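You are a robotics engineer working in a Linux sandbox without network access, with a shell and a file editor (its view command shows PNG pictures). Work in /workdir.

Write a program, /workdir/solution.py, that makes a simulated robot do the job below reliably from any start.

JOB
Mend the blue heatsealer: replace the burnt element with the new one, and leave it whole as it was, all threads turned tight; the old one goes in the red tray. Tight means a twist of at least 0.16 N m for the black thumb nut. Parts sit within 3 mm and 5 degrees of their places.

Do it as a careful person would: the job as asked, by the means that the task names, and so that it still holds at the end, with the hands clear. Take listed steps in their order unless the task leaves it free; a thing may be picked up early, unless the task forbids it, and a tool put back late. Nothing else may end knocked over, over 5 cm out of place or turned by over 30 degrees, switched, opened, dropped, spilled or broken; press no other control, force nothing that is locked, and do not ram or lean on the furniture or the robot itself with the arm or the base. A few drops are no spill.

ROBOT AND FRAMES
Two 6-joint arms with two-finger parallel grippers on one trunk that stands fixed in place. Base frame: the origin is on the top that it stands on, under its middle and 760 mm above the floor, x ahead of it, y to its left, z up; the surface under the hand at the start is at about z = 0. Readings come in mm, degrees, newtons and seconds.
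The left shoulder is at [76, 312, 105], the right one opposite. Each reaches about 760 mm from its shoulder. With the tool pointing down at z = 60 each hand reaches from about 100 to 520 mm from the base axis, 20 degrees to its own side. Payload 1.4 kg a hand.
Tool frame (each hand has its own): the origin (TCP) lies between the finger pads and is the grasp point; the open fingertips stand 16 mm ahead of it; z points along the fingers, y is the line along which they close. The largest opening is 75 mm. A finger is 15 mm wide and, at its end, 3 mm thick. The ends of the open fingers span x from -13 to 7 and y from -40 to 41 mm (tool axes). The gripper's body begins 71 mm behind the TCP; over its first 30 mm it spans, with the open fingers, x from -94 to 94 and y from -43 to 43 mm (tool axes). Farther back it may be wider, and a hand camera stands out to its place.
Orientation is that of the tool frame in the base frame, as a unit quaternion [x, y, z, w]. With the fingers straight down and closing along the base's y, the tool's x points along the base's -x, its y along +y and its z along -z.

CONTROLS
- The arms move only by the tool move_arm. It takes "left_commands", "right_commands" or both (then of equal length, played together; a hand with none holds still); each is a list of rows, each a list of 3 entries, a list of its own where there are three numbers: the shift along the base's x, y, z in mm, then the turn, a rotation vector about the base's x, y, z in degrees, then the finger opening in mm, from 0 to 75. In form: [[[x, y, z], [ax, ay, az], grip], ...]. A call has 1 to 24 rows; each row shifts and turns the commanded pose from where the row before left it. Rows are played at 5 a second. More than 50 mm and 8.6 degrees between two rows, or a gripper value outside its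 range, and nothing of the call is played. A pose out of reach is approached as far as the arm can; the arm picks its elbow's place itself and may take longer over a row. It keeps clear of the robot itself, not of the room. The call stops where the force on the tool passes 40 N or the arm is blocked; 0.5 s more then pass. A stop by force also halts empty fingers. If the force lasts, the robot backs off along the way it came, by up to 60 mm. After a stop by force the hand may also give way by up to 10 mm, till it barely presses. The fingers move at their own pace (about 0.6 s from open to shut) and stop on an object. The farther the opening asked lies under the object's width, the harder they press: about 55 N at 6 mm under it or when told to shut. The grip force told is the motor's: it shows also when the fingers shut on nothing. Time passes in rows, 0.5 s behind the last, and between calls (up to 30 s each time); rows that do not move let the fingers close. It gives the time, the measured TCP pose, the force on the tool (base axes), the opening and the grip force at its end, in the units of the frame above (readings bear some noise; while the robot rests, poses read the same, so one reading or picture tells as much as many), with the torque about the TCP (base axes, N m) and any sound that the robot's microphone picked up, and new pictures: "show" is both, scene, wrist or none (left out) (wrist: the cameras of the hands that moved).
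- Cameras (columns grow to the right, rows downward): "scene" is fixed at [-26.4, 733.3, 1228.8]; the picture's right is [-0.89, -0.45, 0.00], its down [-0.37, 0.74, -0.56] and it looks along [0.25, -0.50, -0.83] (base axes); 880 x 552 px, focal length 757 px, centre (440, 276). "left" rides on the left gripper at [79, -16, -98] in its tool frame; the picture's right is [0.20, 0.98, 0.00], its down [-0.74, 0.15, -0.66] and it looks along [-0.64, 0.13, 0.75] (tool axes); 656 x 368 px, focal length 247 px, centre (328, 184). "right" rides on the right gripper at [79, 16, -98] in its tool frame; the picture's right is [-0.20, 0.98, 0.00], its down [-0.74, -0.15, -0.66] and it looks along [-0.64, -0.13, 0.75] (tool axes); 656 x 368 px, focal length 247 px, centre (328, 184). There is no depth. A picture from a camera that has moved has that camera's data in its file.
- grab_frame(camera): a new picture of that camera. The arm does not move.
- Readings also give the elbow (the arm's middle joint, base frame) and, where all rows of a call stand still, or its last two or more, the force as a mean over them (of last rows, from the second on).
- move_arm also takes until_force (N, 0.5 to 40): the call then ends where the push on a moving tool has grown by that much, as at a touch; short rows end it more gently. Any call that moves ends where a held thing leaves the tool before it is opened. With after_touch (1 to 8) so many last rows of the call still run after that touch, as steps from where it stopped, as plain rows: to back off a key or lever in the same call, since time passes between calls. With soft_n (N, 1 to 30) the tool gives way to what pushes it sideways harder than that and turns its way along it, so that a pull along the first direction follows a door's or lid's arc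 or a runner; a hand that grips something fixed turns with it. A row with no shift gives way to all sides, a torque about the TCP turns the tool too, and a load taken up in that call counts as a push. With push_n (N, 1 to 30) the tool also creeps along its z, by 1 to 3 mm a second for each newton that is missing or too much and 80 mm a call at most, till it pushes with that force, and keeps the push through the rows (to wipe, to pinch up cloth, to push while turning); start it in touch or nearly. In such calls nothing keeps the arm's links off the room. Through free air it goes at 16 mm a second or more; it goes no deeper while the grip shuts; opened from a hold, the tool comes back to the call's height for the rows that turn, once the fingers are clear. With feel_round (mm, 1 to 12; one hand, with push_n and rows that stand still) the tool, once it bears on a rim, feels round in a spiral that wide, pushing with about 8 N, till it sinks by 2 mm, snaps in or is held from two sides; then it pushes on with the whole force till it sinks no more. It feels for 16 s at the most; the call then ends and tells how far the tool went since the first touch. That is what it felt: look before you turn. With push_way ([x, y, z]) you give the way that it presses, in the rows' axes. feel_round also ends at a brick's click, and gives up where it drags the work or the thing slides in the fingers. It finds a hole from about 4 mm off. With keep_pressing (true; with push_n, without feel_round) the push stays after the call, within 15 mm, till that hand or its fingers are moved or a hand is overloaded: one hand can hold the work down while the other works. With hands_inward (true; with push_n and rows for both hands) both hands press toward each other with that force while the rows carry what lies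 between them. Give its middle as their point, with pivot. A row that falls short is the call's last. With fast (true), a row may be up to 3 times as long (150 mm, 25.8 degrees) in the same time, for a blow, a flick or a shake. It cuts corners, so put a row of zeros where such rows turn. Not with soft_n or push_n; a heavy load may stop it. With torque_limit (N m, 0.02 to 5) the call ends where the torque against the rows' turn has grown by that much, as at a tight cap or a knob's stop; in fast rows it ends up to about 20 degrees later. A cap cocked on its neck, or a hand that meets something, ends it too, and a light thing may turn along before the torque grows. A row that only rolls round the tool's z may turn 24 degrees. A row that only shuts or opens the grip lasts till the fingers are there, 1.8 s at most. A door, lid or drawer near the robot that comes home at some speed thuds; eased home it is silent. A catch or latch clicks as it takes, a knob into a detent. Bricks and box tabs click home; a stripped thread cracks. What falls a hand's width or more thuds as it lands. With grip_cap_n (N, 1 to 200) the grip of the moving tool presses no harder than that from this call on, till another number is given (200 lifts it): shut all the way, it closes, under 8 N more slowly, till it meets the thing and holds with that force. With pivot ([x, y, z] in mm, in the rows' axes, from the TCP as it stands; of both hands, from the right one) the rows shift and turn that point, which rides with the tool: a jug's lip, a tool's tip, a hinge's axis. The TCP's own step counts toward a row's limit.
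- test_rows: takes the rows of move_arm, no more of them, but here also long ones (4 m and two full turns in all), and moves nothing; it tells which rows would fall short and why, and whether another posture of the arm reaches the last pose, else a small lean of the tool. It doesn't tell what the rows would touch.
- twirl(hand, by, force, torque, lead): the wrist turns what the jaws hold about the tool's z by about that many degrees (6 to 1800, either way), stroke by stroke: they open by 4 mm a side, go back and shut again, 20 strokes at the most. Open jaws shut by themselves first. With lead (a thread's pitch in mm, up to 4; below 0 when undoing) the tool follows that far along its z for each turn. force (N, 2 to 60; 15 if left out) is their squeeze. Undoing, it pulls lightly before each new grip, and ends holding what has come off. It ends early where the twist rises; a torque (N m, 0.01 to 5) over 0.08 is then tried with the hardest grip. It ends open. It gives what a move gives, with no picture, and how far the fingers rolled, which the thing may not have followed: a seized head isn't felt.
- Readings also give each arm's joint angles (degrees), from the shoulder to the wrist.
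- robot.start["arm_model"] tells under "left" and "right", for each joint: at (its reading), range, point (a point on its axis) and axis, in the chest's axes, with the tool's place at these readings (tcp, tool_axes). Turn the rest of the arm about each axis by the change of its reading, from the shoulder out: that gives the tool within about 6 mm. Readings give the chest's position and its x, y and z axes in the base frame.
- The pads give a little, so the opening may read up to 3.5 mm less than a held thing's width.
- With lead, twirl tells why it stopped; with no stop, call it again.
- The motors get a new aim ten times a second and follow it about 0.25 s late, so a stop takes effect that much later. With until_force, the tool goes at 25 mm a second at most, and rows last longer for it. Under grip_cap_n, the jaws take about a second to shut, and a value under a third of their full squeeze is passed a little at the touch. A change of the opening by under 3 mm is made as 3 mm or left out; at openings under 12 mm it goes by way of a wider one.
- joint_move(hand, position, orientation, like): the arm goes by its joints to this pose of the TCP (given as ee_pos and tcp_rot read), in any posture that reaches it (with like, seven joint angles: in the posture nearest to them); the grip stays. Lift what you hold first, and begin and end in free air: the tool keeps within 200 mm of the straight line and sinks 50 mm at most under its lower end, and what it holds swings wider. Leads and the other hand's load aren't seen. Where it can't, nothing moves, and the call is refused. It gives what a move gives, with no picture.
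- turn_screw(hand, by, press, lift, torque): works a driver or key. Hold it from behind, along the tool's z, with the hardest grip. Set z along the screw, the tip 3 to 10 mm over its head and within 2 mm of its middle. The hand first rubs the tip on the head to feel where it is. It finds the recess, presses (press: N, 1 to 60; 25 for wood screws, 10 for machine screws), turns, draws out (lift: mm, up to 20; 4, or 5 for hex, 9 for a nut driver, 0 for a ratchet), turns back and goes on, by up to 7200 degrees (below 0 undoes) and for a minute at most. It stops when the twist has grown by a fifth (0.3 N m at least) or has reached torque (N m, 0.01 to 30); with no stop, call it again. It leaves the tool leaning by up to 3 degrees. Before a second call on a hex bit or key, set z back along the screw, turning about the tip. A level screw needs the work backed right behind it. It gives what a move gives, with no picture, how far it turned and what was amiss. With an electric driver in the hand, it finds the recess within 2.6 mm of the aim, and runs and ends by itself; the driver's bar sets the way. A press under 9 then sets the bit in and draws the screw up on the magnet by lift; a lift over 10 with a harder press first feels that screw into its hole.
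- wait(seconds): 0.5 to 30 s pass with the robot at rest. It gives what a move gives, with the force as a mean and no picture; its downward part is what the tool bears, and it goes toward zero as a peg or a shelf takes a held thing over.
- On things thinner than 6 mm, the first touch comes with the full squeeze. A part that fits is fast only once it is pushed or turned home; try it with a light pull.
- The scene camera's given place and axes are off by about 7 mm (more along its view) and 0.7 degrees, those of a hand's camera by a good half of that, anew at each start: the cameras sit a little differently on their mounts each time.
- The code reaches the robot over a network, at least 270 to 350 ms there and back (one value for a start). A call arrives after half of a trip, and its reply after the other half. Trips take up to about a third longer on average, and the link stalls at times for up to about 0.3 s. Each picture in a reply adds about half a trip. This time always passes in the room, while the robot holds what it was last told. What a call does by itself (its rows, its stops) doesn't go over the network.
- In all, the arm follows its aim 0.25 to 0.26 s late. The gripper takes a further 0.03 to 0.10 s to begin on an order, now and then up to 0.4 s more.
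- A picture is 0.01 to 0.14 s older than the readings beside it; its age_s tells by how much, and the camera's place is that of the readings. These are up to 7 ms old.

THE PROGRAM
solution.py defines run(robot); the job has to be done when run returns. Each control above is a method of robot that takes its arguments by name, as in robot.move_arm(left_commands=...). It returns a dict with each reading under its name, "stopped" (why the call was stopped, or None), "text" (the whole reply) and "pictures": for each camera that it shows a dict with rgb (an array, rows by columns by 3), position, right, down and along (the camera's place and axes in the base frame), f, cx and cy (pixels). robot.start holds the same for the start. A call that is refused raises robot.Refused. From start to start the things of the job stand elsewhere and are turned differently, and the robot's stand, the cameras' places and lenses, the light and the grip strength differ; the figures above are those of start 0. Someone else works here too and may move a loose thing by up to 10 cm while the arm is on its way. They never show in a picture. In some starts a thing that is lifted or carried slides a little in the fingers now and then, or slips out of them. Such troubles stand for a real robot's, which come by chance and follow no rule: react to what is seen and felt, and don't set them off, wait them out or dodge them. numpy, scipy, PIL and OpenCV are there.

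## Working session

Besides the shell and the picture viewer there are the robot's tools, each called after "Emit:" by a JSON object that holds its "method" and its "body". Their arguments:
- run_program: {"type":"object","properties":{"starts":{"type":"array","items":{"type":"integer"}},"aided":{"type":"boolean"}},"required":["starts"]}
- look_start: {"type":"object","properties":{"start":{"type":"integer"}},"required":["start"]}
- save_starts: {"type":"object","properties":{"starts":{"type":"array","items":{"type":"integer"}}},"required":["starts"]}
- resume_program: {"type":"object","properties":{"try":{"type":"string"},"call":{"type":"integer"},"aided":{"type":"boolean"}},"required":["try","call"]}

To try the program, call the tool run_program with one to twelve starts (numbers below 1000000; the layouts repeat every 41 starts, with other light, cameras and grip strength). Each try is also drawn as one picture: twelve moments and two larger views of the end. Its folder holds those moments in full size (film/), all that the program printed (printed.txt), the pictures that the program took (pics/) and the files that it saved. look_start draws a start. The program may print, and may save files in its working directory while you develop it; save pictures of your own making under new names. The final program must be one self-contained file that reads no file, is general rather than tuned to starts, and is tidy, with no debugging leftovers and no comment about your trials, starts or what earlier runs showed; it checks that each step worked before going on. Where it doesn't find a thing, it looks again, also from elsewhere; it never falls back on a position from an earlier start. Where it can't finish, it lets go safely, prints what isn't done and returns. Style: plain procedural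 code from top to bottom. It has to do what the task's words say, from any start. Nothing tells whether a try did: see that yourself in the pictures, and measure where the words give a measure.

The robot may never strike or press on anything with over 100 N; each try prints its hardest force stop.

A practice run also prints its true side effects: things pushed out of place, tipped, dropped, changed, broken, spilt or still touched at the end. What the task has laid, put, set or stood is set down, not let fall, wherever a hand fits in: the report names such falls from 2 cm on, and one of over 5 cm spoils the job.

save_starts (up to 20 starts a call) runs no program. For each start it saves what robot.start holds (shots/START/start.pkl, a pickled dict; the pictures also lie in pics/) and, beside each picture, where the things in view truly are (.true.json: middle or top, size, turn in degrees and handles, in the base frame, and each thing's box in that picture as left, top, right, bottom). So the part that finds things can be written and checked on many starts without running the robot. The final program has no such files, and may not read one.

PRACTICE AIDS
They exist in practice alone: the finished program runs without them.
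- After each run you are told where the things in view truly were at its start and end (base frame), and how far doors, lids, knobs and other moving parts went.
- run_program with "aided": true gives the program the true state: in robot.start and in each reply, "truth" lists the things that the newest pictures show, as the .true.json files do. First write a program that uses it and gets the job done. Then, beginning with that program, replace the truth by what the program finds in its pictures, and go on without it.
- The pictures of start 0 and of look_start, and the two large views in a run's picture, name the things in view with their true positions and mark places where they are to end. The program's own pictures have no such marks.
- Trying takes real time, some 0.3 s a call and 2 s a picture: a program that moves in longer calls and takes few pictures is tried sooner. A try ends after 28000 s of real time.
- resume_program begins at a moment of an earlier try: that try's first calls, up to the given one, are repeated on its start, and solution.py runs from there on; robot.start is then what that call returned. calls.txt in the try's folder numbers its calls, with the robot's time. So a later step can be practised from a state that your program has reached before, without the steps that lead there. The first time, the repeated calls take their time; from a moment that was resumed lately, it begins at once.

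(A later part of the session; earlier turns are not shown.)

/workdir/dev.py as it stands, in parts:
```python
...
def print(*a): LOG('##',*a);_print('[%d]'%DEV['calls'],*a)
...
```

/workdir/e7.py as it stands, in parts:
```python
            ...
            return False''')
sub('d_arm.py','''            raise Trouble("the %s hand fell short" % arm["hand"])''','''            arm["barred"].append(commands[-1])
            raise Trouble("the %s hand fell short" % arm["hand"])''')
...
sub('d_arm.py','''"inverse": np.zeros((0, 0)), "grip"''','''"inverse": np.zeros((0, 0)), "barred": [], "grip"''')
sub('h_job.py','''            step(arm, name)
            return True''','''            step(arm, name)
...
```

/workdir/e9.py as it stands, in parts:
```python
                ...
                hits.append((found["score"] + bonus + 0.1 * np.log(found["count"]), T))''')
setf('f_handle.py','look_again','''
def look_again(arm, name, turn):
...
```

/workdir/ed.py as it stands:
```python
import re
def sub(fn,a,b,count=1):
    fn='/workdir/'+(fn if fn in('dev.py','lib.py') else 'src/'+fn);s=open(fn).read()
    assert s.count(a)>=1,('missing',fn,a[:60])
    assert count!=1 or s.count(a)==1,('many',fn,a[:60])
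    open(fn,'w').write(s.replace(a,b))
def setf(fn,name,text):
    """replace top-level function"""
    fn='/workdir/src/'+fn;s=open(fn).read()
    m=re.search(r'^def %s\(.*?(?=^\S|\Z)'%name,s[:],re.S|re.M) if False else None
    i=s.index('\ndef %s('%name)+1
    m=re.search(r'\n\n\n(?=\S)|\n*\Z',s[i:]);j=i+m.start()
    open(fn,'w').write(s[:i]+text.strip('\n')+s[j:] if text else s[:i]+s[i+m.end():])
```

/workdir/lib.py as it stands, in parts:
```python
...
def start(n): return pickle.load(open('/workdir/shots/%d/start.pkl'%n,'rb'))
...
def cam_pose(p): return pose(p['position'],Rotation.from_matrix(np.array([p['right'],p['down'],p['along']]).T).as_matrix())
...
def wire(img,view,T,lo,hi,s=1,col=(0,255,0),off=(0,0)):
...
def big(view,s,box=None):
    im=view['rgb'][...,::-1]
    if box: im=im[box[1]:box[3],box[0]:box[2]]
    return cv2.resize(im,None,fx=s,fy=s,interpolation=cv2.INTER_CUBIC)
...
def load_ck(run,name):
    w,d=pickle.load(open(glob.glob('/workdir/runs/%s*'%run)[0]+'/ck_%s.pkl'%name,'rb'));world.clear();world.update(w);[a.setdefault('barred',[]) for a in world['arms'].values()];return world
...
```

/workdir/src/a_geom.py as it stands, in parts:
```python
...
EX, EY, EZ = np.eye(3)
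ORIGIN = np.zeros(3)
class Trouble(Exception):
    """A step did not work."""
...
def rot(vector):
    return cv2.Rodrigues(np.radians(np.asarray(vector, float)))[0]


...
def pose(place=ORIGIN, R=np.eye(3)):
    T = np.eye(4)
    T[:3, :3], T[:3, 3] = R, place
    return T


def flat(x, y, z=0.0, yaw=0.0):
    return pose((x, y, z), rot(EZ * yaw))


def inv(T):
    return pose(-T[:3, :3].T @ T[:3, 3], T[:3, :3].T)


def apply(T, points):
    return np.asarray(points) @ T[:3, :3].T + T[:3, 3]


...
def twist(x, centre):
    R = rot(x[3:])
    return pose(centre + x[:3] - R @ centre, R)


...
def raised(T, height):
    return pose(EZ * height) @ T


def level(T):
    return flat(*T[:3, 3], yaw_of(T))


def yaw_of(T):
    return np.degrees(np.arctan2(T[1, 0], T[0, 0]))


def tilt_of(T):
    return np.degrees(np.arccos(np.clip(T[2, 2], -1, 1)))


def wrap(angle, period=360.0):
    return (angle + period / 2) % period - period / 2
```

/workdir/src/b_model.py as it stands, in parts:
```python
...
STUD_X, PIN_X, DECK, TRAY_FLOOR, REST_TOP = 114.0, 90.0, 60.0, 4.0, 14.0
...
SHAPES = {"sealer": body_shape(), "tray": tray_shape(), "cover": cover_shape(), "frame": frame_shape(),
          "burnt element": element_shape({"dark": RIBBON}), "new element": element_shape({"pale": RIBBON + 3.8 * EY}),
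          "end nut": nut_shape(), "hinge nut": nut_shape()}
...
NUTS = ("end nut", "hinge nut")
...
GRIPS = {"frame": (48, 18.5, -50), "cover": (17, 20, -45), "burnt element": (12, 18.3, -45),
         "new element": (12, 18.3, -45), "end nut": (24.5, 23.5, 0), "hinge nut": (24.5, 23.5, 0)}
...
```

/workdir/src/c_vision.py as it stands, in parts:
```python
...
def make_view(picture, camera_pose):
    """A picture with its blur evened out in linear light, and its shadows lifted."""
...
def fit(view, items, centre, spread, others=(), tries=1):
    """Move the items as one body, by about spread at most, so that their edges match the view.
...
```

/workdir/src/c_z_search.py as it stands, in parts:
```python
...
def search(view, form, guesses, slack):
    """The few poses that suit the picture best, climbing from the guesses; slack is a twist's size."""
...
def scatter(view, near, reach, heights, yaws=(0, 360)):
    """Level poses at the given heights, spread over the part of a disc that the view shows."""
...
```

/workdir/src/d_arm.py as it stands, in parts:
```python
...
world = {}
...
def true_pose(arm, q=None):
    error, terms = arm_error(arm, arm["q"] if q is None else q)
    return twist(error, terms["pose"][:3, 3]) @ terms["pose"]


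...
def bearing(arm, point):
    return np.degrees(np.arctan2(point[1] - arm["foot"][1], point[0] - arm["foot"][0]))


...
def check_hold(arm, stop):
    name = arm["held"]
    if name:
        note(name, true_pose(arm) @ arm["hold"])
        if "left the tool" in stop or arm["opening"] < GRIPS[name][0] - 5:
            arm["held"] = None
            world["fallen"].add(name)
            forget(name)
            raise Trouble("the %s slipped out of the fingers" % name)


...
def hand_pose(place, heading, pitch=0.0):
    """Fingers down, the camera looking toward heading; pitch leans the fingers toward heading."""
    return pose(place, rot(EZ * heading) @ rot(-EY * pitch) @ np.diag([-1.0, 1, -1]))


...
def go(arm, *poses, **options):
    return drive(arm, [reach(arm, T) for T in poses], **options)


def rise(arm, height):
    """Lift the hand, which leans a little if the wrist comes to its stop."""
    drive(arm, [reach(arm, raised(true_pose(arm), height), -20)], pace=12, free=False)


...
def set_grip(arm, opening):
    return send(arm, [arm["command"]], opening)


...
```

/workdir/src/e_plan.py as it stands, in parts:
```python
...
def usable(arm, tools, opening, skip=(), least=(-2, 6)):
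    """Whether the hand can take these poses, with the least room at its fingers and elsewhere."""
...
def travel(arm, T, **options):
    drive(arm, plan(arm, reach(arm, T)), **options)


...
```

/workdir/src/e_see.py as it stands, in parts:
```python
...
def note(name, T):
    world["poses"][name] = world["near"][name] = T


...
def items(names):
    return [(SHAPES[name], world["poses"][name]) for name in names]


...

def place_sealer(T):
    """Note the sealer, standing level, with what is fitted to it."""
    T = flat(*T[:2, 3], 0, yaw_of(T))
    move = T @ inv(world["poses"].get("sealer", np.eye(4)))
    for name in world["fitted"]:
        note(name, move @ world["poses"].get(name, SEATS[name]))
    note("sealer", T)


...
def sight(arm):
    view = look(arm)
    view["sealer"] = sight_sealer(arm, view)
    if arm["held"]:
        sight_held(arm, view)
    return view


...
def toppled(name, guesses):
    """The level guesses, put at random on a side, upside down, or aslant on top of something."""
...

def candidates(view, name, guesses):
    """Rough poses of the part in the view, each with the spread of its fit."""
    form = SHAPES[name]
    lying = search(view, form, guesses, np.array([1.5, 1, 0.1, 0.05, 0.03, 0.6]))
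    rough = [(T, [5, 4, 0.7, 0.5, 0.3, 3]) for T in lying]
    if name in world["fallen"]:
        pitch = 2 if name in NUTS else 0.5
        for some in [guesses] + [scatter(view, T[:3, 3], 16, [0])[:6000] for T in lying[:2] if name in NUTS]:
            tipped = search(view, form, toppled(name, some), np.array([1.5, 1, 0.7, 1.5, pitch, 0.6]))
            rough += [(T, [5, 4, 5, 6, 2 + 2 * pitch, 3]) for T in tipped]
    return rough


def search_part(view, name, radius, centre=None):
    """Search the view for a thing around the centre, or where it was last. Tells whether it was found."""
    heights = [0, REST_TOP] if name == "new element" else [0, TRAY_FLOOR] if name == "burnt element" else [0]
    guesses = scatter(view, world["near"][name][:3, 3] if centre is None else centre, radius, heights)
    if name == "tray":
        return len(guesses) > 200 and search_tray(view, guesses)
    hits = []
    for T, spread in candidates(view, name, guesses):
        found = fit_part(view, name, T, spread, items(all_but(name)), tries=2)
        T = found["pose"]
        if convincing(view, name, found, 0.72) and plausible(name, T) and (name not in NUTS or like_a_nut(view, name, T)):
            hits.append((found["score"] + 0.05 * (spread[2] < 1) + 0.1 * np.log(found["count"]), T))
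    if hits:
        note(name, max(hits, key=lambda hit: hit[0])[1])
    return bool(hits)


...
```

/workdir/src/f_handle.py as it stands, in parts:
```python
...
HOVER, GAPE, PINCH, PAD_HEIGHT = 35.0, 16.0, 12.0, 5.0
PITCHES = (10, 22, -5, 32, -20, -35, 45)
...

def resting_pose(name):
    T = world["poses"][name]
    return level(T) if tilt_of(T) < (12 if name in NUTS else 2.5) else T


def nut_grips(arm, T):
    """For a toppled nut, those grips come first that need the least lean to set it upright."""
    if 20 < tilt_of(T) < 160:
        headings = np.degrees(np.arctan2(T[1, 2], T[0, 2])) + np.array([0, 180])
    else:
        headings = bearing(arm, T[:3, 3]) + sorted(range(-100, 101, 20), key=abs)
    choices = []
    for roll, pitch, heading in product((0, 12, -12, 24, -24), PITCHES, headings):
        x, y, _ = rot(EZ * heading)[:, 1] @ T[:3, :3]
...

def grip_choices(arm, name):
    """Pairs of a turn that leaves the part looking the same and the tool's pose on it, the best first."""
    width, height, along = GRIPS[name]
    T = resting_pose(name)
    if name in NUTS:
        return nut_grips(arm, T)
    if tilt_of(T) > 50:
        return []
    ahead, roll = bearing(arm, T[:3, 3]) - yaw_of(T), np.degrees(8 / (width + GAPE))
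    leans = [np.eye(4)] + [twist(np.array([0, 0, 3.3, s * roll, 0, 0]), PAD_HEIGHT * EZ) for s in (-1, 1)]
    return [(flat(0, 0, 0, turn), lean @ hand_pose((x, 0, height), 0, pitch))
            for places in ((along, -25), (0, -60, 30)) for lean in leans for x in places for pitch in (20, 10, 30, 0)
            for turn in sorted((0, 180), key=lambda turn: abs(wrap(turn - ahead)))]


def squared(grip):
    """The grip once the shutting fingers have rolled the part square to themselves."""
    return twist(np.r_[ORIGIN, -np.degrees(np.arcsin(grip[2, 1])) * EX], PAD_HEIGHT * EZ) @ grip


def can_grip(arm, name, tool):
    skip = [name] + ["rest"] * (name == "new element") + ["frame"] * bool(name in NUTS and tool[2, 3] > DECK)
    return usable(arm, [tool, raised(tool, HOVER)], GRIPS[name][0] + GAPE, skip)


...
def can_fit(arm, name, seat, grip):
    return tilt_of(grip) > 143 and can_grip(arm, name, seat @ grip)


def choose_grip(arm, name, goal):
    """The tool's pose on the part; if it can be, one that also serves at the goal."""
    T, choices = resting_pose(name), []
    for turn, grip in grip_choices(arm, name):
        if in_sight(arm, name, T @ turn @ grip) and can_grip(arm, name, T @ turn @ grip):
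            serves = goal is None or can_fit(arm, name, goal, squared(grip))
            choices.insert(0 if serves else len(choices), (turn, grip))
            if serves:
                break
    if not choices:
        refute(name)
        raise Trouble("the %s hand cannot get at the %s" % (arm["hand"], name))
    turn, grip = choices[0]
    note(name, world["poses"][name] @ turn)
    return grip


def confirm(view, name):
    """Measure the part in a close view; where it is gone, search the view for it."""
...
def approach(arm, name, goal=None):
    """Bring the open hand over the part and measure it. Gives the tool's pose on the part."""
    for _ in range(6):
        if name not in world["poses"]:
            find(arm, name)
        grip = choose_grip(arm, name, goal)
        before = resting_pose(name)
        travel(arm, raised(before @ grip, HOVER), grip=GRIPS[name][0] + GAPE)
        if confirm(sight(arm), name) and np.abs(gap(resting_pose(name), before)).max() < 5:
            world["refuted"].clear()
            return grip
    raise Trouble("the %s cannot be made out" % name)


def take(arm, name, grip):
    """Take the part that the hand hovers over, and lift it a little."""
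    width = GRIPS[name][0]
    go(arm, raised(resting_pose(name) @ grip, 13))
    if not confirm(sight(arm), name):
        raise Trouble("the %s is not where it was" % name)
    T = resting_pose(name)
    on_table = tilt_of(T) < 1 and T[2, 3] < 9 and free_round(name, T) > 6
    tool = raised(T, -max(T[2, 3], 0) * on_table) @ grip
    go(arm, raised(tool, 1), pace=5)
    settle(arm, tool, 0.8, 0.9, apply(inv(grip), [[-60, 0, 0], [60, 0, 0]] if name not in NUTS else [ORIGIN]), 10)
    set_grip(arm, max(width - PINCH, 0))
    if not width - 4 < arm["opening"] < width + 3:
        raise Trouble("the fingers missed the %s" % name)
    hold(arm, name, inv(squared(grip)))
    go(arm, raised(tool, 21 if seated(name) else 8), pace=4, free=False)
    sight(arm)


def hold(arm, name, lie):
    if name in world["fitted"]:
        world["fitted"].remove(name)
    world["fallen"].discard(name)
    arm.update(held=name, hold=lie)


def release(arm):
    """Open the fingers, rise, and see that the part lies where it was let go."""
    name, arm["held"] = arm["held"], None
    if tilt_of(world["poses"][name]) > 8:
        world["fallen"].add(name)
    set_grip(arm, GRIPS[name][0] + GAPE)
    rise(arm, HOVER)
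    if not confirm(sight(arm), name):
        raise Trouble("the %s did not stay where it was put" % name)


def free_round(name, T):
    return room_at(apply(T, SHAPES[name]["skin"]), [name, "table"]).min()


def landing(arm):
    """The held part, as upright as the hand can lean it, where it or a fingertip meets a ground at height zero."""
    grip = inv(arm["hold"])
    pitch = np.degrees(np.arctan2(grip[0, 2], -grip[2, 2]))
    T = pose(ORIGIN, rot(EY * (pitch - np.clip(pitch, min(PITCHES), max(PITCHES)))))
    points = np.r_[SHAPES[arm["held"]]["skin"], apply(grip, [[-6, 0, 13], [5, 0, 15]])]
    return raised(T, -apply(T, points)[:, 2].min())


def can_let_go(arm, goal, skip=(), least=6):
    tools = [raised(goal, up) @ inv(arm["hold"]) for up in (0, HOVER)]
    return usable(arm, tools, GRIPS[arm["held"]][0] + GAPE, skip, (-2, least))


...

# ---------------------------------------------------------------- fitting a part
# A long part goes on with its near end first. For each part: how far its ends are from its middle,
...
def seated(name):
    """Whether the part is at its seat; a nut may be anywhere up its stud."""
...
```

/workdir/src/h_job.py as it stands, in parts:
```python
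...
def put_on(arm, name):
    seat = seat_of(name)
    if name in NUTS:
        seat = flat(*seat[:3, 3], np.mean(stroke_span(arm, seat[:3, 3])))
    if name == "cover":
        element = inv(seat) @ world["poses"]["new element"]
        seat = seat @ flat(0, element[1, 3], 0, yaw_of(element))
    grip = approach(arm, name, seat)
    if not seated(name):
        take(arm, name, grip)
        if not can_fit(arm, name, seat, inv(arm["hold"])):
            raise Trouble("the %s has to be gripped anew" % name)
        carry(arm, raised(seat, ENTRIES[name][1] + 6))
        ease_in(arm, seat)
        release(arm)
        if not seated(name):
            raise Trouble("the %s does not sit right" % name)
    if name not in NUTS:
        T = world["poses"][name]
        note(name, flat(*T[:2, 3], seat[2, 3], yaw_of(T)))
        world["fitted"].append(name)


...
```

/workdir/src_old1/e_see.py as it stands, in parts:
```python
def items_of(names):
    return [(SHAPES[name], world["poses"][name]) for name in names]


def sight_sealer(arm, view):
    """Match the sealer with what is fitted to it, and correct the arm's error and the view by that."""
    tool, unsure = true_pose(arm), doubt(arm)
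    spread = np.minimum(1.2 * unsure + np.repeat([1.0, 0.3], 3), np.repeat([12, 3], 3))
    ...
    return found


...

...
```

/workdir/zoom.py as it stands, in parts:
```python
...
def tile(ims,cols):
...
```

```bash
cd /workdir && cat t44.py lib.py vd.py; diff -r src src_old3; ls runs/037_start134; tail -30 runs/037_start134/log.txt
```

```text
from lib import *
import time
ims=[]
for n in range(35,57):
    arm,v=at_look('037_start134','4',n);name='cover';world['fallen'].add(name);forget(name)
    tool=v['pose']@inv(arm['mount'])
    f=match_sealer(v,tool,np.array([2,2,2,.5,.5,.5]));v['pose']=inv(f['move'])@v['pose']
    T=world['poses']['sealer']@pose((27,92,10),rot(-2*EZ)@rot(180*EX))
    f=fit_part(v,name,T,[3,3,2,2,1,2],items(all_but(name)),tries=2)
    t=time.time();r=search_part(v,name,200,T[:3,3]+(30,40,0))
    print(n,rel(f['pose']),'%.2f'%f['share'],f['count'],'|',r and rel(world['poses'][name]),'%.1fs'%(time.time()-t))
    if n in(35,37,49,50):
        u=project(v,T[:3,3]).astype(int);x,y=np.clip(u[0]-130,0,396),np.clip(u[1]-75,0,218);b=(x,y,x+260,y+150);im=big(v,3.5,b);dots(im,v,[(SHAPES[name],f['pose'])],items(all_but(name)),3.5,b[:2]);ims.append(im)
cv2.imwrite('v/a.png',np.vstack([np.hstack(ims[:2]),np.hstack(ims[2:])]))
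import glob,pickle,json,os,sys
for _f in sorted(glob.glob('/workdir/src/*.py')): exec(compile(open(_f).read(),_f,'exec'))
np.set_printoptions(suppress=True, precision=2, linewidth=170)
from zoom import zoom,tile
def start(n): return pickle.load(open('/workdir/shots/%d/start.pkl'%n,'rb'))
def true_things(n): return json.load(open(glob.glob('/workdir/shots/%d/pics/*scene.true.json'%n)[0]))['things']
def sealer_of(n):
    c=[t for t in true_things(n) if t['name']=='blue heatsealer'][0]['centre'];return flat(c[0]+6,c[1]-116,0,90)
def cam_pose(p): return pose(p['position'],Rotation.from_matrix(np.array([p['right'],p['down'],p['along']]).T).as_matrix())
def load_look(fn):
    d=pickle.load(open(fn,'rb'));rgb=cv2.imdecode(d['png'],1)
    v=make_view(dict(rgb=rgb,f=d['f'],cx=328,cy=184),d['pose']);v['mask']=finger_mask(d['hand'],v,d['mount'],d['opening']);v['d']=d
    return v
def wire(img,view,T,lo,hi,s=1,col=(0,255,0),off=(0,0)):
    import itertools
    C=np.array(list(itertools.product(*zip(lo,hi))),float)
    for i in range(8):
        for j in range(i):
            if bin(i^j).count('1')==1:
                P=apply(T,np.linspace(C[i],C[j],12));ok=(P-view['pose'][:3,3])@view['pose'][:3,2]>10
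                u=((project(view,P[ok])+.5-off)*s*8).astype(np.int32)
                if len(u)>1: cv2.polylines(img,[u],False,col,1,cv2.LINE_AA,3)
def dots(img,view,items,others=(),s=1,off=(0,0)):
    for k,it in enumerate(items):
        P,n,_=visible_edges(view,[it],[i for i in items if i is not it]+list(others))
        for p in project(view,P): cv2.circle(img,tuple(((p+.5-off)*s).astype(int)),1,[(0,255,0),(0,0,255),(255,255,0),(255,0,255)][k%4],-1)
def big(view,s,box=None):
    im=view['rgb'][...,::-1]
    if box: im=im[box[1]:box[3],box[0]:box[2]]
    return cv2.resize(im,None,fx=s,fy=s,interpolation=cv2.INTER_CUBIC)
ALL=['sealer','burnt element','cover','frame','end nut','hinge nut']
def items_at(S,names=ALL): return [(SHAPES[n],S@SEATS.get(n,np.eye(4))) for n in names]
def load_ck(run,name):
    w,d=pickle.load(open(glob.glob('/workdir/runs/%s*'%run)[0]+'/ck_%s.pkl'%name,'rb'));world.clear();world.update(w);[a.setdefault('barred',[]) for a in world['arms'].values()];return world
def at_look(run,ck,n):
    load_ck(run,ck);v=load_look(glob.glob('/workdir/runs/%s*'%run)[0]+'/looks/%03d.pkl'%n);d=v['d']
    world.update(poses=dict(d['poses']),near=dict(d['near']),fixtures=list(d['fixtures']),fallen=set(d['fallen']),fitted=list(d['fitted']))
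    arm=world['arms'][d['hand']];arm.update(q=d['q'],play=d['play'],opening=d['opening'],held=d['held'],hold=d['hold']);return arm,v
def rel(T): g=inv(world['poses']['sealer'])@T;return '(%.1f %.1f %.1f|%.1f %.1f %.1f)'%(*g[:3,3],*Rotation.from_matrix(g[:3,:3]).as_euler('xyz',degrees=True))
from lib import *
# usage: vd.py run cols scale n...  : looks with the model drawn in
run=sys.argv[1];cols=int(sys.argv[2]);s=float(sys.argv[3]);ims=[]
for n in sys.argv[4:]:
    v=load_look(glob.glob('runs/%s*'%run)[0]+'/looks/%03d.pkl'%int(n));im=big(v,s).copy();d=v['d']
    its=[(SHAPES[k],T) for k,T in d['poses'].items()]
    try: dots(im,v,its,s=s)
    except Exception as e: print(e)
    cv2.putText(im,n,(5,20),0,.7,(0,255,0),2);ims.append(im)
cv2.imwrite('v/a.png',tile(ims,cols))
diff -r src/b_model.py src_old3/b_model.py
79c79
<     edges, solids = [rectangle(100, 10.1, 3, outward=-1), rectangle(100, 10.1, 0, -EZ, 0), rectangle(127, 24, 0, -EZ, 0)], []
---
>     edges, solids = [rectangle(100, 10.1, 3, outward=-1)], []
84c84
<                   ring((s * STUD_X, 0, 3), 3.1, 12, outward=-1), ring((s * STUD_X, 0, 0), 3.1, 12, -EZ, 0)]
---
>                   ring((s * STUD_X, 0, 3), 3.1, 12, outward=-1)]
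97,100c97
<         edges += [line((-84, s * y, 0), (84, s * y, 0), -EZ, -EZ, step=6) for y in (6.6, 19.9)]
<         for e in (-1, 1):
<             edges += [line((e * 84, s * 8.6, 2), (e * 84, s * 19.9, 2), EZ, e * EX, step=2),
<                       line((e * 84, s * 6.6, 0), (e * 84, s * 19.9, 0), -EZ, -EZ, step=2)]
---
>         edges += [line((e * 84, s * 8.6, 2), (e * 84, s * 19.9, 2), EZ, e * EX, step=2) for e in (-1, 1)]
diff -r src/e_see.py src_old3/e_see.py
122c122
<     """The level guesses, put at random on a side, upside down, or aslant on top of something."""
---
>     """The level guesses, put at random on a side, or aslant on top of something."""
125c125
<     roll = rng.choice([0, 0, 180] + [42, 90, 90] * (name in NUTS) + [90] * ("element" in name), count)
---
>     roll = rng.choice([0, 0, 42, 90, 90, 180] if name in NUTS else [0, 0, 90] if half[1] < 10 else [0], count)
diff -r src/g_nut.py src_old3/g_nut.py
120c120
<     found = fit_part(sight(arm), name, flat(*seat + 2 * EZ), [0.6, 0.6, 3, 0.5, 0.5, 1], items(all_but(name)), tries=2)
---
>     found = fit_part(sight(arm), name, flat(*seat + 2 * EZ), [0.3, 0.3, 3, 0.5, 0.5, 1], items(all_but(name)), tries=2)
calls.txt
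ck_0.pkl
ck_1.pkl
ck_2.pkl
ck_3.pkl
ck_4.pkl
film
film.png
joints.txt
log.txt
looks
pics
printed.txt
solution.py
    step(arm, name)
    ~~~~^^^^^^^^^^^
  File "solution.py", line 1711, in take_off
    approach(arm, name)
    ~~~~~~~~^^^^^^^^^^^
  File "solution.py", line 1329, in approach
    find(arm, name)
    ~~~~^^^^^^^^^^^
  File "solution.py", line 1238, in find
    if go_to_see(arm, point, turn) and search_part(sight(arm), name, 200, point) and look_again(arm, name, turn):
                                                   ~~~~~^^^^^
  File "solution.py", line 1065, in sight
    view = look(arm)
  File "solution.py", line 1856, in look
    v=_look(arm);DEV['n']+=1;v['n']=DEV['n']
  File "solution.py", line 799, in look
    view = make_view(snapshot(arm), true_pose(arm) @ arm["mount"])
                     ~~~~~~~~^^^^^
  File "solution.py", line 795, in snapshot
    return send(arm, [arm["command"]], show="wrist")["pictures"][arm["hand"]]
           ~~~~^^^^^^^^^^^^^^^^^^^^^^^^^^^^^^^^^^^^^
  File "solution.py", line 1886, in g
    r=f(*a,**k);m=after(r,b,*a,**k)
  File "solution.py", line 704, in send
    reply = world["robot"].move_arm(**{arm["hand"] + "_commands": rows}, **options)
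  File "solution.py", line 1871, in g
    assert DEV['last'].get('time',0)<CAP,'time cap'
           ^^^^^^^^^^^^^^^^^^^^^^^^^^^^^
AssertionError: time cap
```

```bash
cd /workdir && cp -r src src_old4 && cat > p1.py <<'EOF'
from ed import *
sub('e_see.py','''def place_sealer(T):''','''def underside(name, up):
    """In a part whose direction up points upward: the pose of the middle of the side that it lies on."""
    half = (SHAPES[name]["high"] - SHAPES[name]["low"]) / 2
    R = rot(EX * 90 * np.round(np.arctan2(-up[1], up[2]) * 2 / np.pi) * (name not in NUTS))
    return pose(EZ * half[2], R) @ pose(-EZ * (np.abs(R[:, 2]) @ half))


def place_sealer(T):''')
setf('e_see.py','candidates','''
def candidates(view, name, guesses):
    """Rough poses of the part in the view, each with the spread of its fit."""
    form, fallen, rough = SHAPES[name], name in world["fallen"], []
    for up in [EZ] + [-EZ] * (fallen and name not in NUTS) + [EY] * (fallen and "element" in name):
        side = underside(name, up)
        axes = np.kron(np.eye(2), np.abs(side[:3, :3]))
        lying = search(view, form, guesses @ inv(side), axes @ (1.5, 1, 0.1, 0.05, 0.03, 0.6))
        rough += [(T, axes @ (5, 4, 0.7, 0.5, 0.3, 3)) for T in lying]
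    if fallen:
        pitch = 2 if name in NUTS else 0.5
        for some in [guesses] + [scatter(view, T[:3, 3], 16, [0])[:6000] for T in lying[:2] if name in NUTS]:
            tipped = search(view, form, toppled(name, some), np.array([1.5, 1, 0.7, 1.5, pitch, 0.6]))
            rough += [(T, np.array([5, 4, 5, 6, 2 + 2 * pitch, 3])) for T in tipped]
    return rough
''')
sub('e_see.py','0.05 * (spread[2] < 1)','0.05 * (spread.min() < 1)')
EOF
python p1.py && python t44.py
```

```text
35 (27.2 91.4 9.3|-178.5 -0.2 -2.2) 0.97 178 | (27.3 91.6 9.2|179.9 0.1 177.7) 5.6s
36 (26.9 92.0 9.6|179.7 0.3 -2.4) 0.82 130 | (27.9 92.1 9.1|179.9 -0.5 177.7) 5.1s
37 (27.1 92.6 10.3|179.9 -0.1 -2.1) 0.82 129 | (27.0 92.4 10.0|-179.8 -0.1 -2.2) 4.8s
38 (27.2 91.2 9.2|-178.4 -0.2 -2.2) 0.99 181 | (27.0 91.7 9.5|179.9 0.4 -2.6) 4.7s
39 (26.8 92.0 9.9|179.9 -0.0 -2.5) 0.99 80 | (26.7 92.0 9.9|180.0 -0.0 -2.4) 4.3s
40 (26.9 91.8 9.6|179.9 0.1 -2.4) 1.00 40 | False 3.7s
41 (27.0 91.9 10.1|179.7 0.0 -2.5) 0.81 146 | (27.2 91.8 10.0|179.8 0.3 -2.8) 4.8s
42 (27.1 91.8 9.8|179.9 0.1 -2.5) 0.88 168 | (26.1 92.0 10.1|179.7 0.8 -2.9) 4.8s
43 (27.0 92.0 10.0|180.0 0.0 -2.0) 0.00 0 | False 3.5s
44 (27.0 92.3 10.0|179.7 -0.1 -2.3) 0.81 109 | (27.9 91.9 9.5|-179.6 -0.4 177.2) 4.6s
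45 (26.9 91.9 9.7|-179.9 0.0 -2.3) 1.00 71 | False 3.6s
46 (27.2 91.7 10.0|179.9 0.1 -2.5) 0.87 147 | (28.0 90.6 9.1|179.9 0.3 -2.7) 4.4s
47 (27.0 91.9 9.9|-179.8 -0.0 -2.2) 1.00 13 | False 4.2s
48 (27.0 92.0 10.0|180.0 0.0 -2.0) 0.00 0 | False 3.7s
49 (27.2 91.9 10.0|-180.0 0.1 -2.4) 0.84 158 | (29.8 90.4 8.1|-179.9 -0.2 -2.3) 4.5s
50 (27.1 92.1 10.0|180.0 -0.1 -2.2) 0.84 127 | (27.1 92.6 10.5|180.0 0.0 177.8) 4.9s
51 (27.0 91.8 9.6|179.9 0.2 -2.4) 0.92 132 | (27.1 91.8 9.4|179.7 -0.2 177.6) 5.3s
52 (27.0 92.0 10.0|180.0 0.0 -2.0) 0.00 0 | False 3.5s
53 (27.0 92.0 10.0|180.0 0.0 -2.0) 0.00 0 | False 3.7s
54 (27.1 91.9 10.2|-180.0 -0.0 -2.3) 0.71 129 | (24.8 82.3 1.1|0.9 -0.2 -2.3) 4.9s
55 (27.3 91.8 10.1|-180.0 0.0 -2.5) 0.85 104 | (28.1 91.2 9.5|179.8 -0.2 -2.3) 4.1s
56 (26.6 91.9 10.0|179.8 0.1 -2.4) 0.83 114 | (38.7 90.3 4.2|176.0 -0.9 -2.2) 4.1s
```

```bash
cd /workdir && cat > p2.py <<'EOF'
from ed import *
setf('f_handle.py','resting_pose','''
def resting_pose(name):
    T = world["poses"][name]
    side = underside(name, T[2, :3])
    return level(T @ side) @ inv(side) if tilt_of(T @ side) < (12 if name in NUTS else 2.5) else T


def width_of(name, grip):
    """The part's width between the fingers."""
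    if name in NUTS or tilt_of(grip) > 120:
        return GRIPS[name][0]
    return np.abs(grip[:3, 1].round()) @ (SHAPES[name]["high"] - SHAPES[name]["low"])
''')
setf('f_handle.py','grip_choices','''
def grip_choices(arm, name):
    """Pairs of a turn that leaves the part looking the same and the tool's pose on it, the best first."""
    width, height, along = GRIPS[name]
    T = resting_pose(name)
    if name in NUTS:
        return nut_grips(arm, T)
    ahead, roll = bearing(arm, T[:3, 3]) - yaw_of(T), np.degrees(8 / (width + GAPE))
    leans = [np.eye(4)] + [twist(np.array([0, 0, 3.3, s * roll, 0, 0]), PAD_HEIGHT * EZ) for s in (-1, 1)]
    turns = [flat(0, 0, 0, turn) for turn in sorted((0, 180), key=lambda turn: abs(wrap(turn - ahead)))]
    return [(turn, underside(name, (T @ turn)[2, :3]) @ lean @ hand_pose((x, 0, height), 0, pitch))
            for places in ((along, -25), (0, -60, 30))
            for lean, x, pitch, turn in product(leans, places, (20, 10, 30, 0), turns)]
''')
setf('f_handle.py','squared','''
def squared(grip):
    """The grip once the shutting fingers have rolled the part square to themselves."""
    roll = wrap(np.degrees(np.arctan2(grip[2, 1], grip[1, 1])), 90)
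    return twist(np.r_[ORIGIN, -roll * EX], PAD_HEIGHT * EZ) @ grip
''')
setf('f_handle.py','can_grip','''
def can_grip(arm, name, T, grip):
    tool = T @ grip
    skip = [name] + ["rest"] * (name == "new element") + ["frame"] * bool(name in NUTS and tool[2, 3] > DECK)
    return usable(arm, [tool, raised(tool, HOVER)], width_of(name, grip) + GAPE, skip)
''')
sub('f_handle.py','can_grip(arm, name, seat @ grip)','can_grip(arm, name, seat, grip)')
sub('f_handle.py','can_grip(arm, name, T @ turn @ grip)','can_grip(arm, name, T @ turn, grip)')
sub('f_handle.py','HOVER), grip=GRIPS[name][0] + GAPE)','HOVER), grip=width_of(name, grip) + GAPE)')
sub('f_handle.py','''    width = GRIPS[name][0]
    go(arm''','''    width = width_of(name, grip)
    go(arm''')
sub('f_handle.py','''    on_table = tilt_of(T) < 1 and T[2, 3] < 9 and free_round(name, T) > 6
    tool = raised(T, -max(T[2, 3], 0) * on_table) @ grip
''','''    base = T @ underside(name, T[2, :3])
    on_table = tilt_of(base) < 1 and base[2, 3] < 9 and free_round(name, T) > 6
    tool = raised(T, -max(base[2, 3], 0) * on_table) @ grip
''')
sub('f_handle.py','arm.update(held=name, hold=lie)','arm.update(held=name, hold=lie, width=width_of(name, inv(lie)))')
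sub('d_arm.py','arm["opening"] < GRIPS[name][0] - 5','arm["opening"] < arm["width"] - 5')
setf('f_handle.py','release','''
def release(arm):
    """Open the fingers, rise, and see that the part lies where it was let go. A rolled hand backs out sideways."""
    name, arm["held"] = arm["held"], None
    if tilt_of(world["poses"][name]) > 8:
        world["fallen"].add(name)
    tool = true_pose(arm)
    rolled = abs(tool[2, 1]) > 0.55
    set_grip(arm, arm["width"] + GAPE / (1 + rolled))
    if rolled:
        go(arm, pose(40 * np.sign(tool[2, 1]) * -tool[:3, 1] * (1, 1, 0) + 2 * EZ) @ tool, pace=6, free=False)
    rise(arm, HOVER)
    if not confirm(sight(arm), name):
        raise Trouble("the %s did not stay where it was put" % name)
''')
setf('f_handle.py','landing','''
def landing(arm):
    """The held part, as upright as the hand can lean it, where it or a fingertip meets a ground at height zero."""
    name, grip = arm["held"], inv(arm["hold"])
    R = underside(name, -grip[:3, 2])[:3, :3].T
    x, _, z = R @ grip[:3, 2]
    pitch = np.degrees(np.arctan2(x, -z))
    R = rot(EY * (pitch - np.clip(pitch, min(PITCHES), max(PITCHES)))) @ R
    if name == "new element":
        R = rot(EX * 48 * np.round(R[1, 2])) @ R
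    tips = apply(grip, [(x, s * (arm["width"] / 2 + 3), z) for x, z in ((-6, 13), (5, 15)) for s in (-1, 1)])
    return pose(-EZ * (np.r_[SHAPES[name]["skin"], tips] @ R[2]).min(), R)
''')
sub('f_handle.py','usable(arm, tools, GRIPS[arm["held"]][0] + GAPE, skip, (-2, least))','usable(arm, tools, arm["width"] + GAPE, skip, (-2, least))')
EOF
python p2.py && sed -n '/^def can_let_go/,/^def place_in_tray/p' src/f_handle.py
```

```text
def can_let_go(arm, goal, skip=(), least=6):
    tools = [raised(goal, up) @ inv(arm["hold"]) for up in (0, HOVER)]
    return usable(arm, tools, arm["width"] + GAPE, skip, (-2, least))


def parking_place(arm, last=None):
    """A free place on the table for the held part, from which it can be taken again; the last one if that will do."""
    name, sealer = arm["held"], world["poses"]["sealer"]
    if last is not None and free_round(name, last) > 14 and can_let_go(arm, raised(last, 2)):
        return flat(*last[:2, 3], 0, np.degrees(np.arctan2(-last[0, 1], last[1, 1]))) @ landing(arm)
    for shift in sorted(grid(range(-300, 301, 15), range(-90, 151, 10), [0]), key=np.linalg.norm):
        T = sealer @ flat(*PARKING[name] + shift[:2])
        turns = [bearing(arm, T[:3, 3]) - yaw_of(T) + turn for turn in (0, -30, 30, -60, 60)] if name in NUTS else [0]
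        for goal in (T @ flat(0, 0, 0, turn) @ landing(arm) for turn in turns):
            if free_round(name, goal) > 20 and can_let_go(arm, goal, least=11):
                return goal
    raise Trouble("there is no free place for the %s" % name)


def place_in_tray(arm, _=None):
```

```bash
cd /workdir && cat > p3.py <<'EOF'
from ed import *
setf('f_handle.py','can_let_go','''
def can_let_go(arm, goal, skip=(), least=6):
    tools = [raised(goal, up) @ inv(arm["hold"]) for up in (0, HOVER)]
    return usable(arm, tools, arm["width"] + GAPE, skip, (-10 if rolled(tools[0]) else -2, least))
''')
sub('f_handle.py','''def release(arm):''','''def rolled(tool):
    return abs(tool[2, 1]) > 0.55


def release(arm):''')
sub('f_handle.py','''    rolled = abs(tool[2, 1]) > 0.55
    set_grip(arm, arm["width"] + GAPE / (1 + rolled))
    if rolled:
        go(arm, pose(40 * np.sign(tool[2, 1]) * -tool[:3, 1] * (1, 1, 0) + 2 * EZ) @ tool, pace=6, free=False)
''','''    set_grip(arm, arm["width"] + GAPE / (1 + rolled(tool)))
    if rolled(tool):
        go(arm, pose(2 * EZ - 55 * tool[2, 1] * tool[:3, 1] * (1, 1, 0)) @ tool, pace=6, free=False)
''')
sub('f_handle.py','''        return flat(*last[:2, 3], 0, np.degrees(np.arctan2(-last[0, 1], last[1, 1]))) @ landing(arm)
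''','''        x, y, _ = (last @ inv(arm["hold"]))[:3, 1]
        return flat(*last[:2, 3], 0, np.degrees(np.arctan2(-x, y))) @ landing(arm)
''')
sub('f_handle.py','''            if free_round(name, goal) > 20 and can_let_go(arm, goal, least=11):
                return goal
''','''            if free_round(name, goal) > 20 and can_let_go(arm, goal, least=11):
                if not upside_down(name, goal) or turning_way(arm, name, goal, 5):
                    return goal
''')
sub('f_handle.py','''# ---------------------------------------------------------------- fitting a part''','''# ---------------------------------------------------------------- turning a long part over
# The hand grips the far end and swings the part until it hangs past the vertical. Then it comes
# down backward, so that the free end drags on the table and the part swivels in the fingers.

TURN_GRIP, TURN_PAST, TURN_DRAG, TURN_END = np.array([65.0, 0, 8]), 108.0, 0.8, 25.0


def upside_down(name, T):
    return name not in NUTS and tilt_of(T) > 135


def turning_way(arm, name, T, spare=0):
    """The tool's poses that turn over the part lying at pose T, and where it ends; None without room for that."""
    length = TURN_GRIP[0] + SHAPES[name]["high"][0]
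    angles = np.r_[0:TURN_PAST:12, TURN_PAST:181:6]
    late = np.maximum(angles, TURN_PAST)
    along = length * (1 + np.cos(np.radians(late))) + TURN_DRAG * (180 - late) - TURN_GRIP[0]
    along += (TURN_GRIP[0] - along[0]) * np.maximum(1 - angles / TURN_PAST, 0)
    places = np.c_[along, 0 * along, TURN_GRIP[2] + length * np.sin(np.radians(angles))]
    for first, turn in product((-30, -20, -10, 0), (0, 180)):
        base = level(T @ underside(name, -EZ)) @ flat(0, 0, 0, turn)
        pitches = np.interp(angles, (0, TURN_PAST, 120, 168), (first, first + TURN_PAST, first + TURN_PAST, TURN_END))
        tools = [base @ hand_pose(place, 0, pitch) @ pose(-11 * EZ) for place, pitch in zip(places, pitches)]
        ends = [raised(tool, HOVER) for tool in (tools[0], tools[-1])]
        room = min(free_round(name, base @ flat(x, 0)) for x in (0, 55))
        if room > 8 + spare and usable(arm, ends + tools, width_of(name, np.eye(4)) + GAPE, [name], (-3, 8 + spare)):
            return tools, base
    return None


def turn_over(arm, name):
    """Turn a part that lies upside down right side up. Tells whether there was room for that."""
    T = resting_pose(name)
    way = upside_down(name, T) and tilt_of(T) > 177 and T[2, 3] < 18 and turning_way(arm, name, T)
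    if not way:
        return False
    grip = inv(T) @ way[0][0]
    travel(arm, raised(T @ grip, HOVER), grip=width_of(name, grip) + GAPE)
    take(arm, name, grip)
    tools, base = way
    go(arm, *tools[1:], pace=8, free=False)
    arm["hold"] = inv(tools[-1]) @ base
    note(name, base)
    release(arm)
    return True


# ---------------------------------------------------------------- fitting a part''')
sub('h_job.py','''    grip = approach(arm, name, seat)
    if not seated(name):''','''    grip = approach(arm, name, seat)
    if turn_over(arm, name):
        grip = approach(arm, name, seat)
    if not seated(name):''')
EOF
python p3.py; ls runs | tail -40 | tr '\n' ' '; cat > t45.py <<'EOF'
from lib import *
import time
for run in sys.argv[1:]:
  for ck,name in (('6','new element'),('7','cover'),('8','frame')):
    load_ck(run,ck);arm=world['arms']['right'];S=world['poses']['sealer']
    print(run,name,S[:2,3].round());t=time.time()
    for y in range(70,231,20):
        row=''
        for x in range(-300,201,25):
            T=S@flat(x,y)@inv(underside(name,-EZ))
            if free_round(name,T)<20: row+='.';continue
            w=turning_way(arm,name,T,5)
            row+='-' if not w else str(int(round((180-tilt_of(w[0][0]))/10)))
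        print('%4d'%y,row)
    print('%.0fs'%(time.time()-t))
EOF
```

```text
026_start0 027_start0 028_start22 029_start22 030_start2 030_start4 030_start6 030_start7 031_start4 032_start22 033_start12 033_start13 033_start15 033_start17 033_start19 033_start20 033_start21 033_start23 033_start24 033_start25 033_start26 033_start28 036_start100 036_start104 036_start129 036_start25 036_start26 036_start8 037_start104 037_start117 037_start131 037_start134 037_start25 037_start26 037_start30 037_start34 037_start35 037_start37 037_start38 037_start39 
```

```bash
cd /workdir && python - <<'EOF'
from ed import *
sub('f_handle.py','''    places = np.c_[along, 0 * along, TURN_GRIP[2] + length * np.sin(np.radians(angles))]
''','''    heights = TURN_GRIP[2] + length * np.sin(np.radians(angles)) + np.interp(angles, (0, 12, 80, TURN_PAST), (0, 9, 6, 0))
    places = np.c_[along, 0 * along, heights]
''')
EOF
timeout 550 python t45.py 037_start39 033_start13
```

```text
037_start39 new element [414.  47.]
  70 .....................
  90 .....................
 110 .....................
 130 .....................
 150 .....................
 170 .....................
 190 ---33-...............
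 210 ---33--..............
 230 ---------------------
6s
037_start39 cover [414.  47.]
  70 .....................
  90 ..............-......
 110 .....................
 130 .....................
 150 .....................
 170 .....................
 190 .....................
 210 ---33--..............
 230 -------..............
3s
037_start39 frame [414.  47.]
  70 .....................
  90 .....................
 110 .....................
 130 .....................
 150 .....................
 170 ................-----
 190 ...............------
 210 ---33322211----------
 230 ------222-1----------
7s
033_start13 new element [351.  27.]
  70 .....................
  90 .....................
 110 .....................
 130 .....................
 150 .....................
 170 .....................
 190 ------...............
 210 .....................
 230 ........-------......
3s
033_start13 cover [351.  27.]
  70 .....................
  90 ..............-......
 110 .....................
 130 .....................
 150 .....................
 170 .....................
 190 .....................
 210 .....................
 230 .....................
0s
033_start13 frame [351.  27.]
  70 .....................
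  90 .....................
 110 .....................
 130 .....................
 150 .....................
 170 ................-----
 190 .....................
 210 .........-----.......
 230 .........----........
2s
```

```bash
cd /workdir && cat > t45.py <<'EOF'
from lib import *
import time
for run in sys.argv[1:]:
  for ck,name in (('6','new element'),('7','cover'),('8','frame')):
    load_ck(run,ck);arm=world['arms']['right'];S=world['poses']['sealer']
    print(run,name,S[:2,3].round(),{k:T[:2,3].round().tolist() for k,T in world['poses'].items()});t=time.time()
    for x in range(500,100,-40):
      line=''
      for yaw in (90,45,0):
        row=''
        for y in range(240,-601,-40):
            T=flat(x,y,0,yaw)@inv(underside(name,-EZ))
            if free_round(name,T)<20: row+='.';continue
            w=turning_way(arm,name,T,5)
            row+='-' if not w else str(int(round((180-tilt_of(w[0][0]))/10)))
        line+=row+'  '
      print('%4d'%x,line)
    print('%.0fs'%(time.time()-t))
EOF
(timeout 570 python t45.py 037_start39 > o0 &  timeout 570 python t45.py 033_start13 > o1; wait); cat o0 o1
```

```text
037_start39 new element [414.  47.] {'burnt element': [455.0, -261.0], 'cover': [313.0, 87.0], 'frame': [246.0, 140.0], 'end nut': [404.0, -142.0], 'hinge nut': [318.0, 232.0], 'sealer': [414.0, 47.0], 'new element': [274.0, -121.0], 'tray': [455.0, -261.0]}
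 500 .................-----  ................------  ...............-------  
 460 .................-----  ................------  ...............-------  
 420 .................-----  ................-2----  ...............-------  
 380 .................2----  ................--3---  ...............11-----  
 340 .................22---  ................-3----  ...............-------  
 300 ...............-332---  ................------  ...............--22---  
 260 ...............-332---  ................------  ...............---222-  
 220 .........-3-----33-2--  ..............------3-  .................33322  
 180 ------1---------------  ................---332  .................33333  
 140 ...-------........----  ........-........-3322  .........--......-----  
32s
037_start39 cover [414.  47.] {'burnt element': [455.0, -261.0], 'cover': [313.0, 87.0], 'frame': [246.0, 140.0], 'end nut': [404.0, -142.0], 'hinge nut': [318.0, 232.0], 'sealer': [414.0, 47.0], 'new element': [413.0, 47.0], 'tray': [455.0, -261.0]}
 500 .................-----  ................------  ...............-------  
 460 .................-----  ................------  ...............-------  
 420 .................-----  ................-2----  ...............-------  
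 380 .................-----  ................--3---  ...............-------  
 340 .................22---  ................------  ...............-------  
 300 .................32---  ................------  ...............---2---  
 260 ...............-332---  ................------  ...............---222-  
 220 .........-3-----33----  ...............-----3-  .................33322  
 180 ----------------------  ................---332  .................-3333  
 140 ....-----..........---  ........-........-3322  .........--......-----  
33s
037_start39 frame [414.  47.] {'burnt element': [455.0, -261.0], 'cover': [414.0, 47.0], 'frame': [246.0, 140.0], 'end nut': [404.0, -142.0], 'hinge nut': [318.0, 232.0], 'sealer': [414.0, 47.0], 'new element': [413.0, 47.0], 'tray': [455.0, -261.0]}
 500 ..................----  .................-----  ...............-------  
 460 ..................----  .................-----  ...............-------  
 420 ..................----  .................-----  ...............-------  
 380 ..................----  .................-3---  ...............111----  
 340 ..................2---  .................-----  ...............--111--  
 300 ..................211-  .................-----  ...............--22---  
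 260 ---.............33211-  .................-----  .................2222-  
 220 ----...........-33221-  -...---..........---3-  ...---............3322  
 180 ------1------------2-1  .-..............---332  ...-..............3333  
 140 .....---............-1  .................-3322  ...-..............----  
30s
033_start13 new element [351.  27.] {'burnt element': [388.0, -282.0], 'cover': [252.0, 69.0], 'frame': [184.0, 123.0], 'end nut': [338.0, -163.0], 'hinge nut': [255.0, 214.0], 'sealer': [351.0, 27.0], 'new element': [209.0, -140.0], 'tray': [389.0, -281.0]}
 500 ..................----  ................------  ...............-------  
 460 ..................----  .................-----  ...............-------  
 420 ..................----  .................-----  ...............-------  
 380 ..................----  .................-33--  ...............111----  
 340 ..................2---  .................-3---  ...............-------  
 300 ..................22--  .................-----  ...............--22---  
 260 .................322--  .................----3  ...............--2222-  
 220 ...............--332--  .................----3  .................33322  
 180 ...............-------  .................---3-  .................33333  
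 140 .........-........----  .................--332  .................-----  
25s
033_start13 cover [351.  27.] {'burnt element': [388.0, -282.0], 'cover': [252.0, 69.0], 'frame': [184.0, 123.0], 'end nut': [338.0, -163.0], 'hinge nut': [255.0, 214.0], 'sealer': [351.0, 27.0], 'new element': [351.0, 27.0], 'tray': [389.0, -281.0]}
 500 .................-----  ................------  ................------  
 460 .................-----  .................-----  ................------  
 420 .................-----  .................-----  ................------  
 380 .................-----  .................-3---  ................------  
 340 .................32---  .................-----  ................------  
 300 .................322--  .................-----  ................--2---  
 260 ....-............322--  .................-----  ................--222-  
 220 ...............--33---  .................----3  .................33322  
 180 ...............-------  ................----3-  .................33333  
 140 ...................---  .................--332  .................-----  
27s
033_start13 frame [351.  27.] {'burnt element': [388.0, -282.0], 'cover': [351.0, 28.0], 'frame': [184.0, 123.0], 'end nut': [338.0, -163.0], 'hinge nut': [255.0, 214.0], 'sealer': [351.0, 27.0], 'new element': [351.0, 27.0], 'tray': [389.0, -281.0]}
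 500 ..................----  ................------  ................------  
 460 ..................----  .................-----  ................------  
 420 ..................----  ..................2---  ................------  
 380 ..................----  ..................-3--  ................11----  
 340 ..................2---  ..................----  ................-111--  
 300 ..................22--  ..................----  ................-221--  
 260 ..................221-  ..................---3  .................2222-  
 220 ................-33211  ..................--33  ..................3322  
 180 ----............---2-1  ..................-332  ..................3333  
 140 .....---............-1  .................--332  ...-..............--33  
23s
```

```bash
cd /workdir && cat > t46.py <<'EOF'
from lib import *
ims=[]
for n in sorted(int(d) for d in os.listdir('shots'))[:6]:
    p=start(n)['pictures']['scene'];v=make_view(p,cam_pose(p));im=big(v,1).copy()
    wire(im,v,flat(270,-430,0,90),(-190,-45,0),(190,45,1))
    ims.append(im)
cv2.imwrite('v/a.png',tile(ims,2))
EOF
python t46.py
```

```text
(no output)
```

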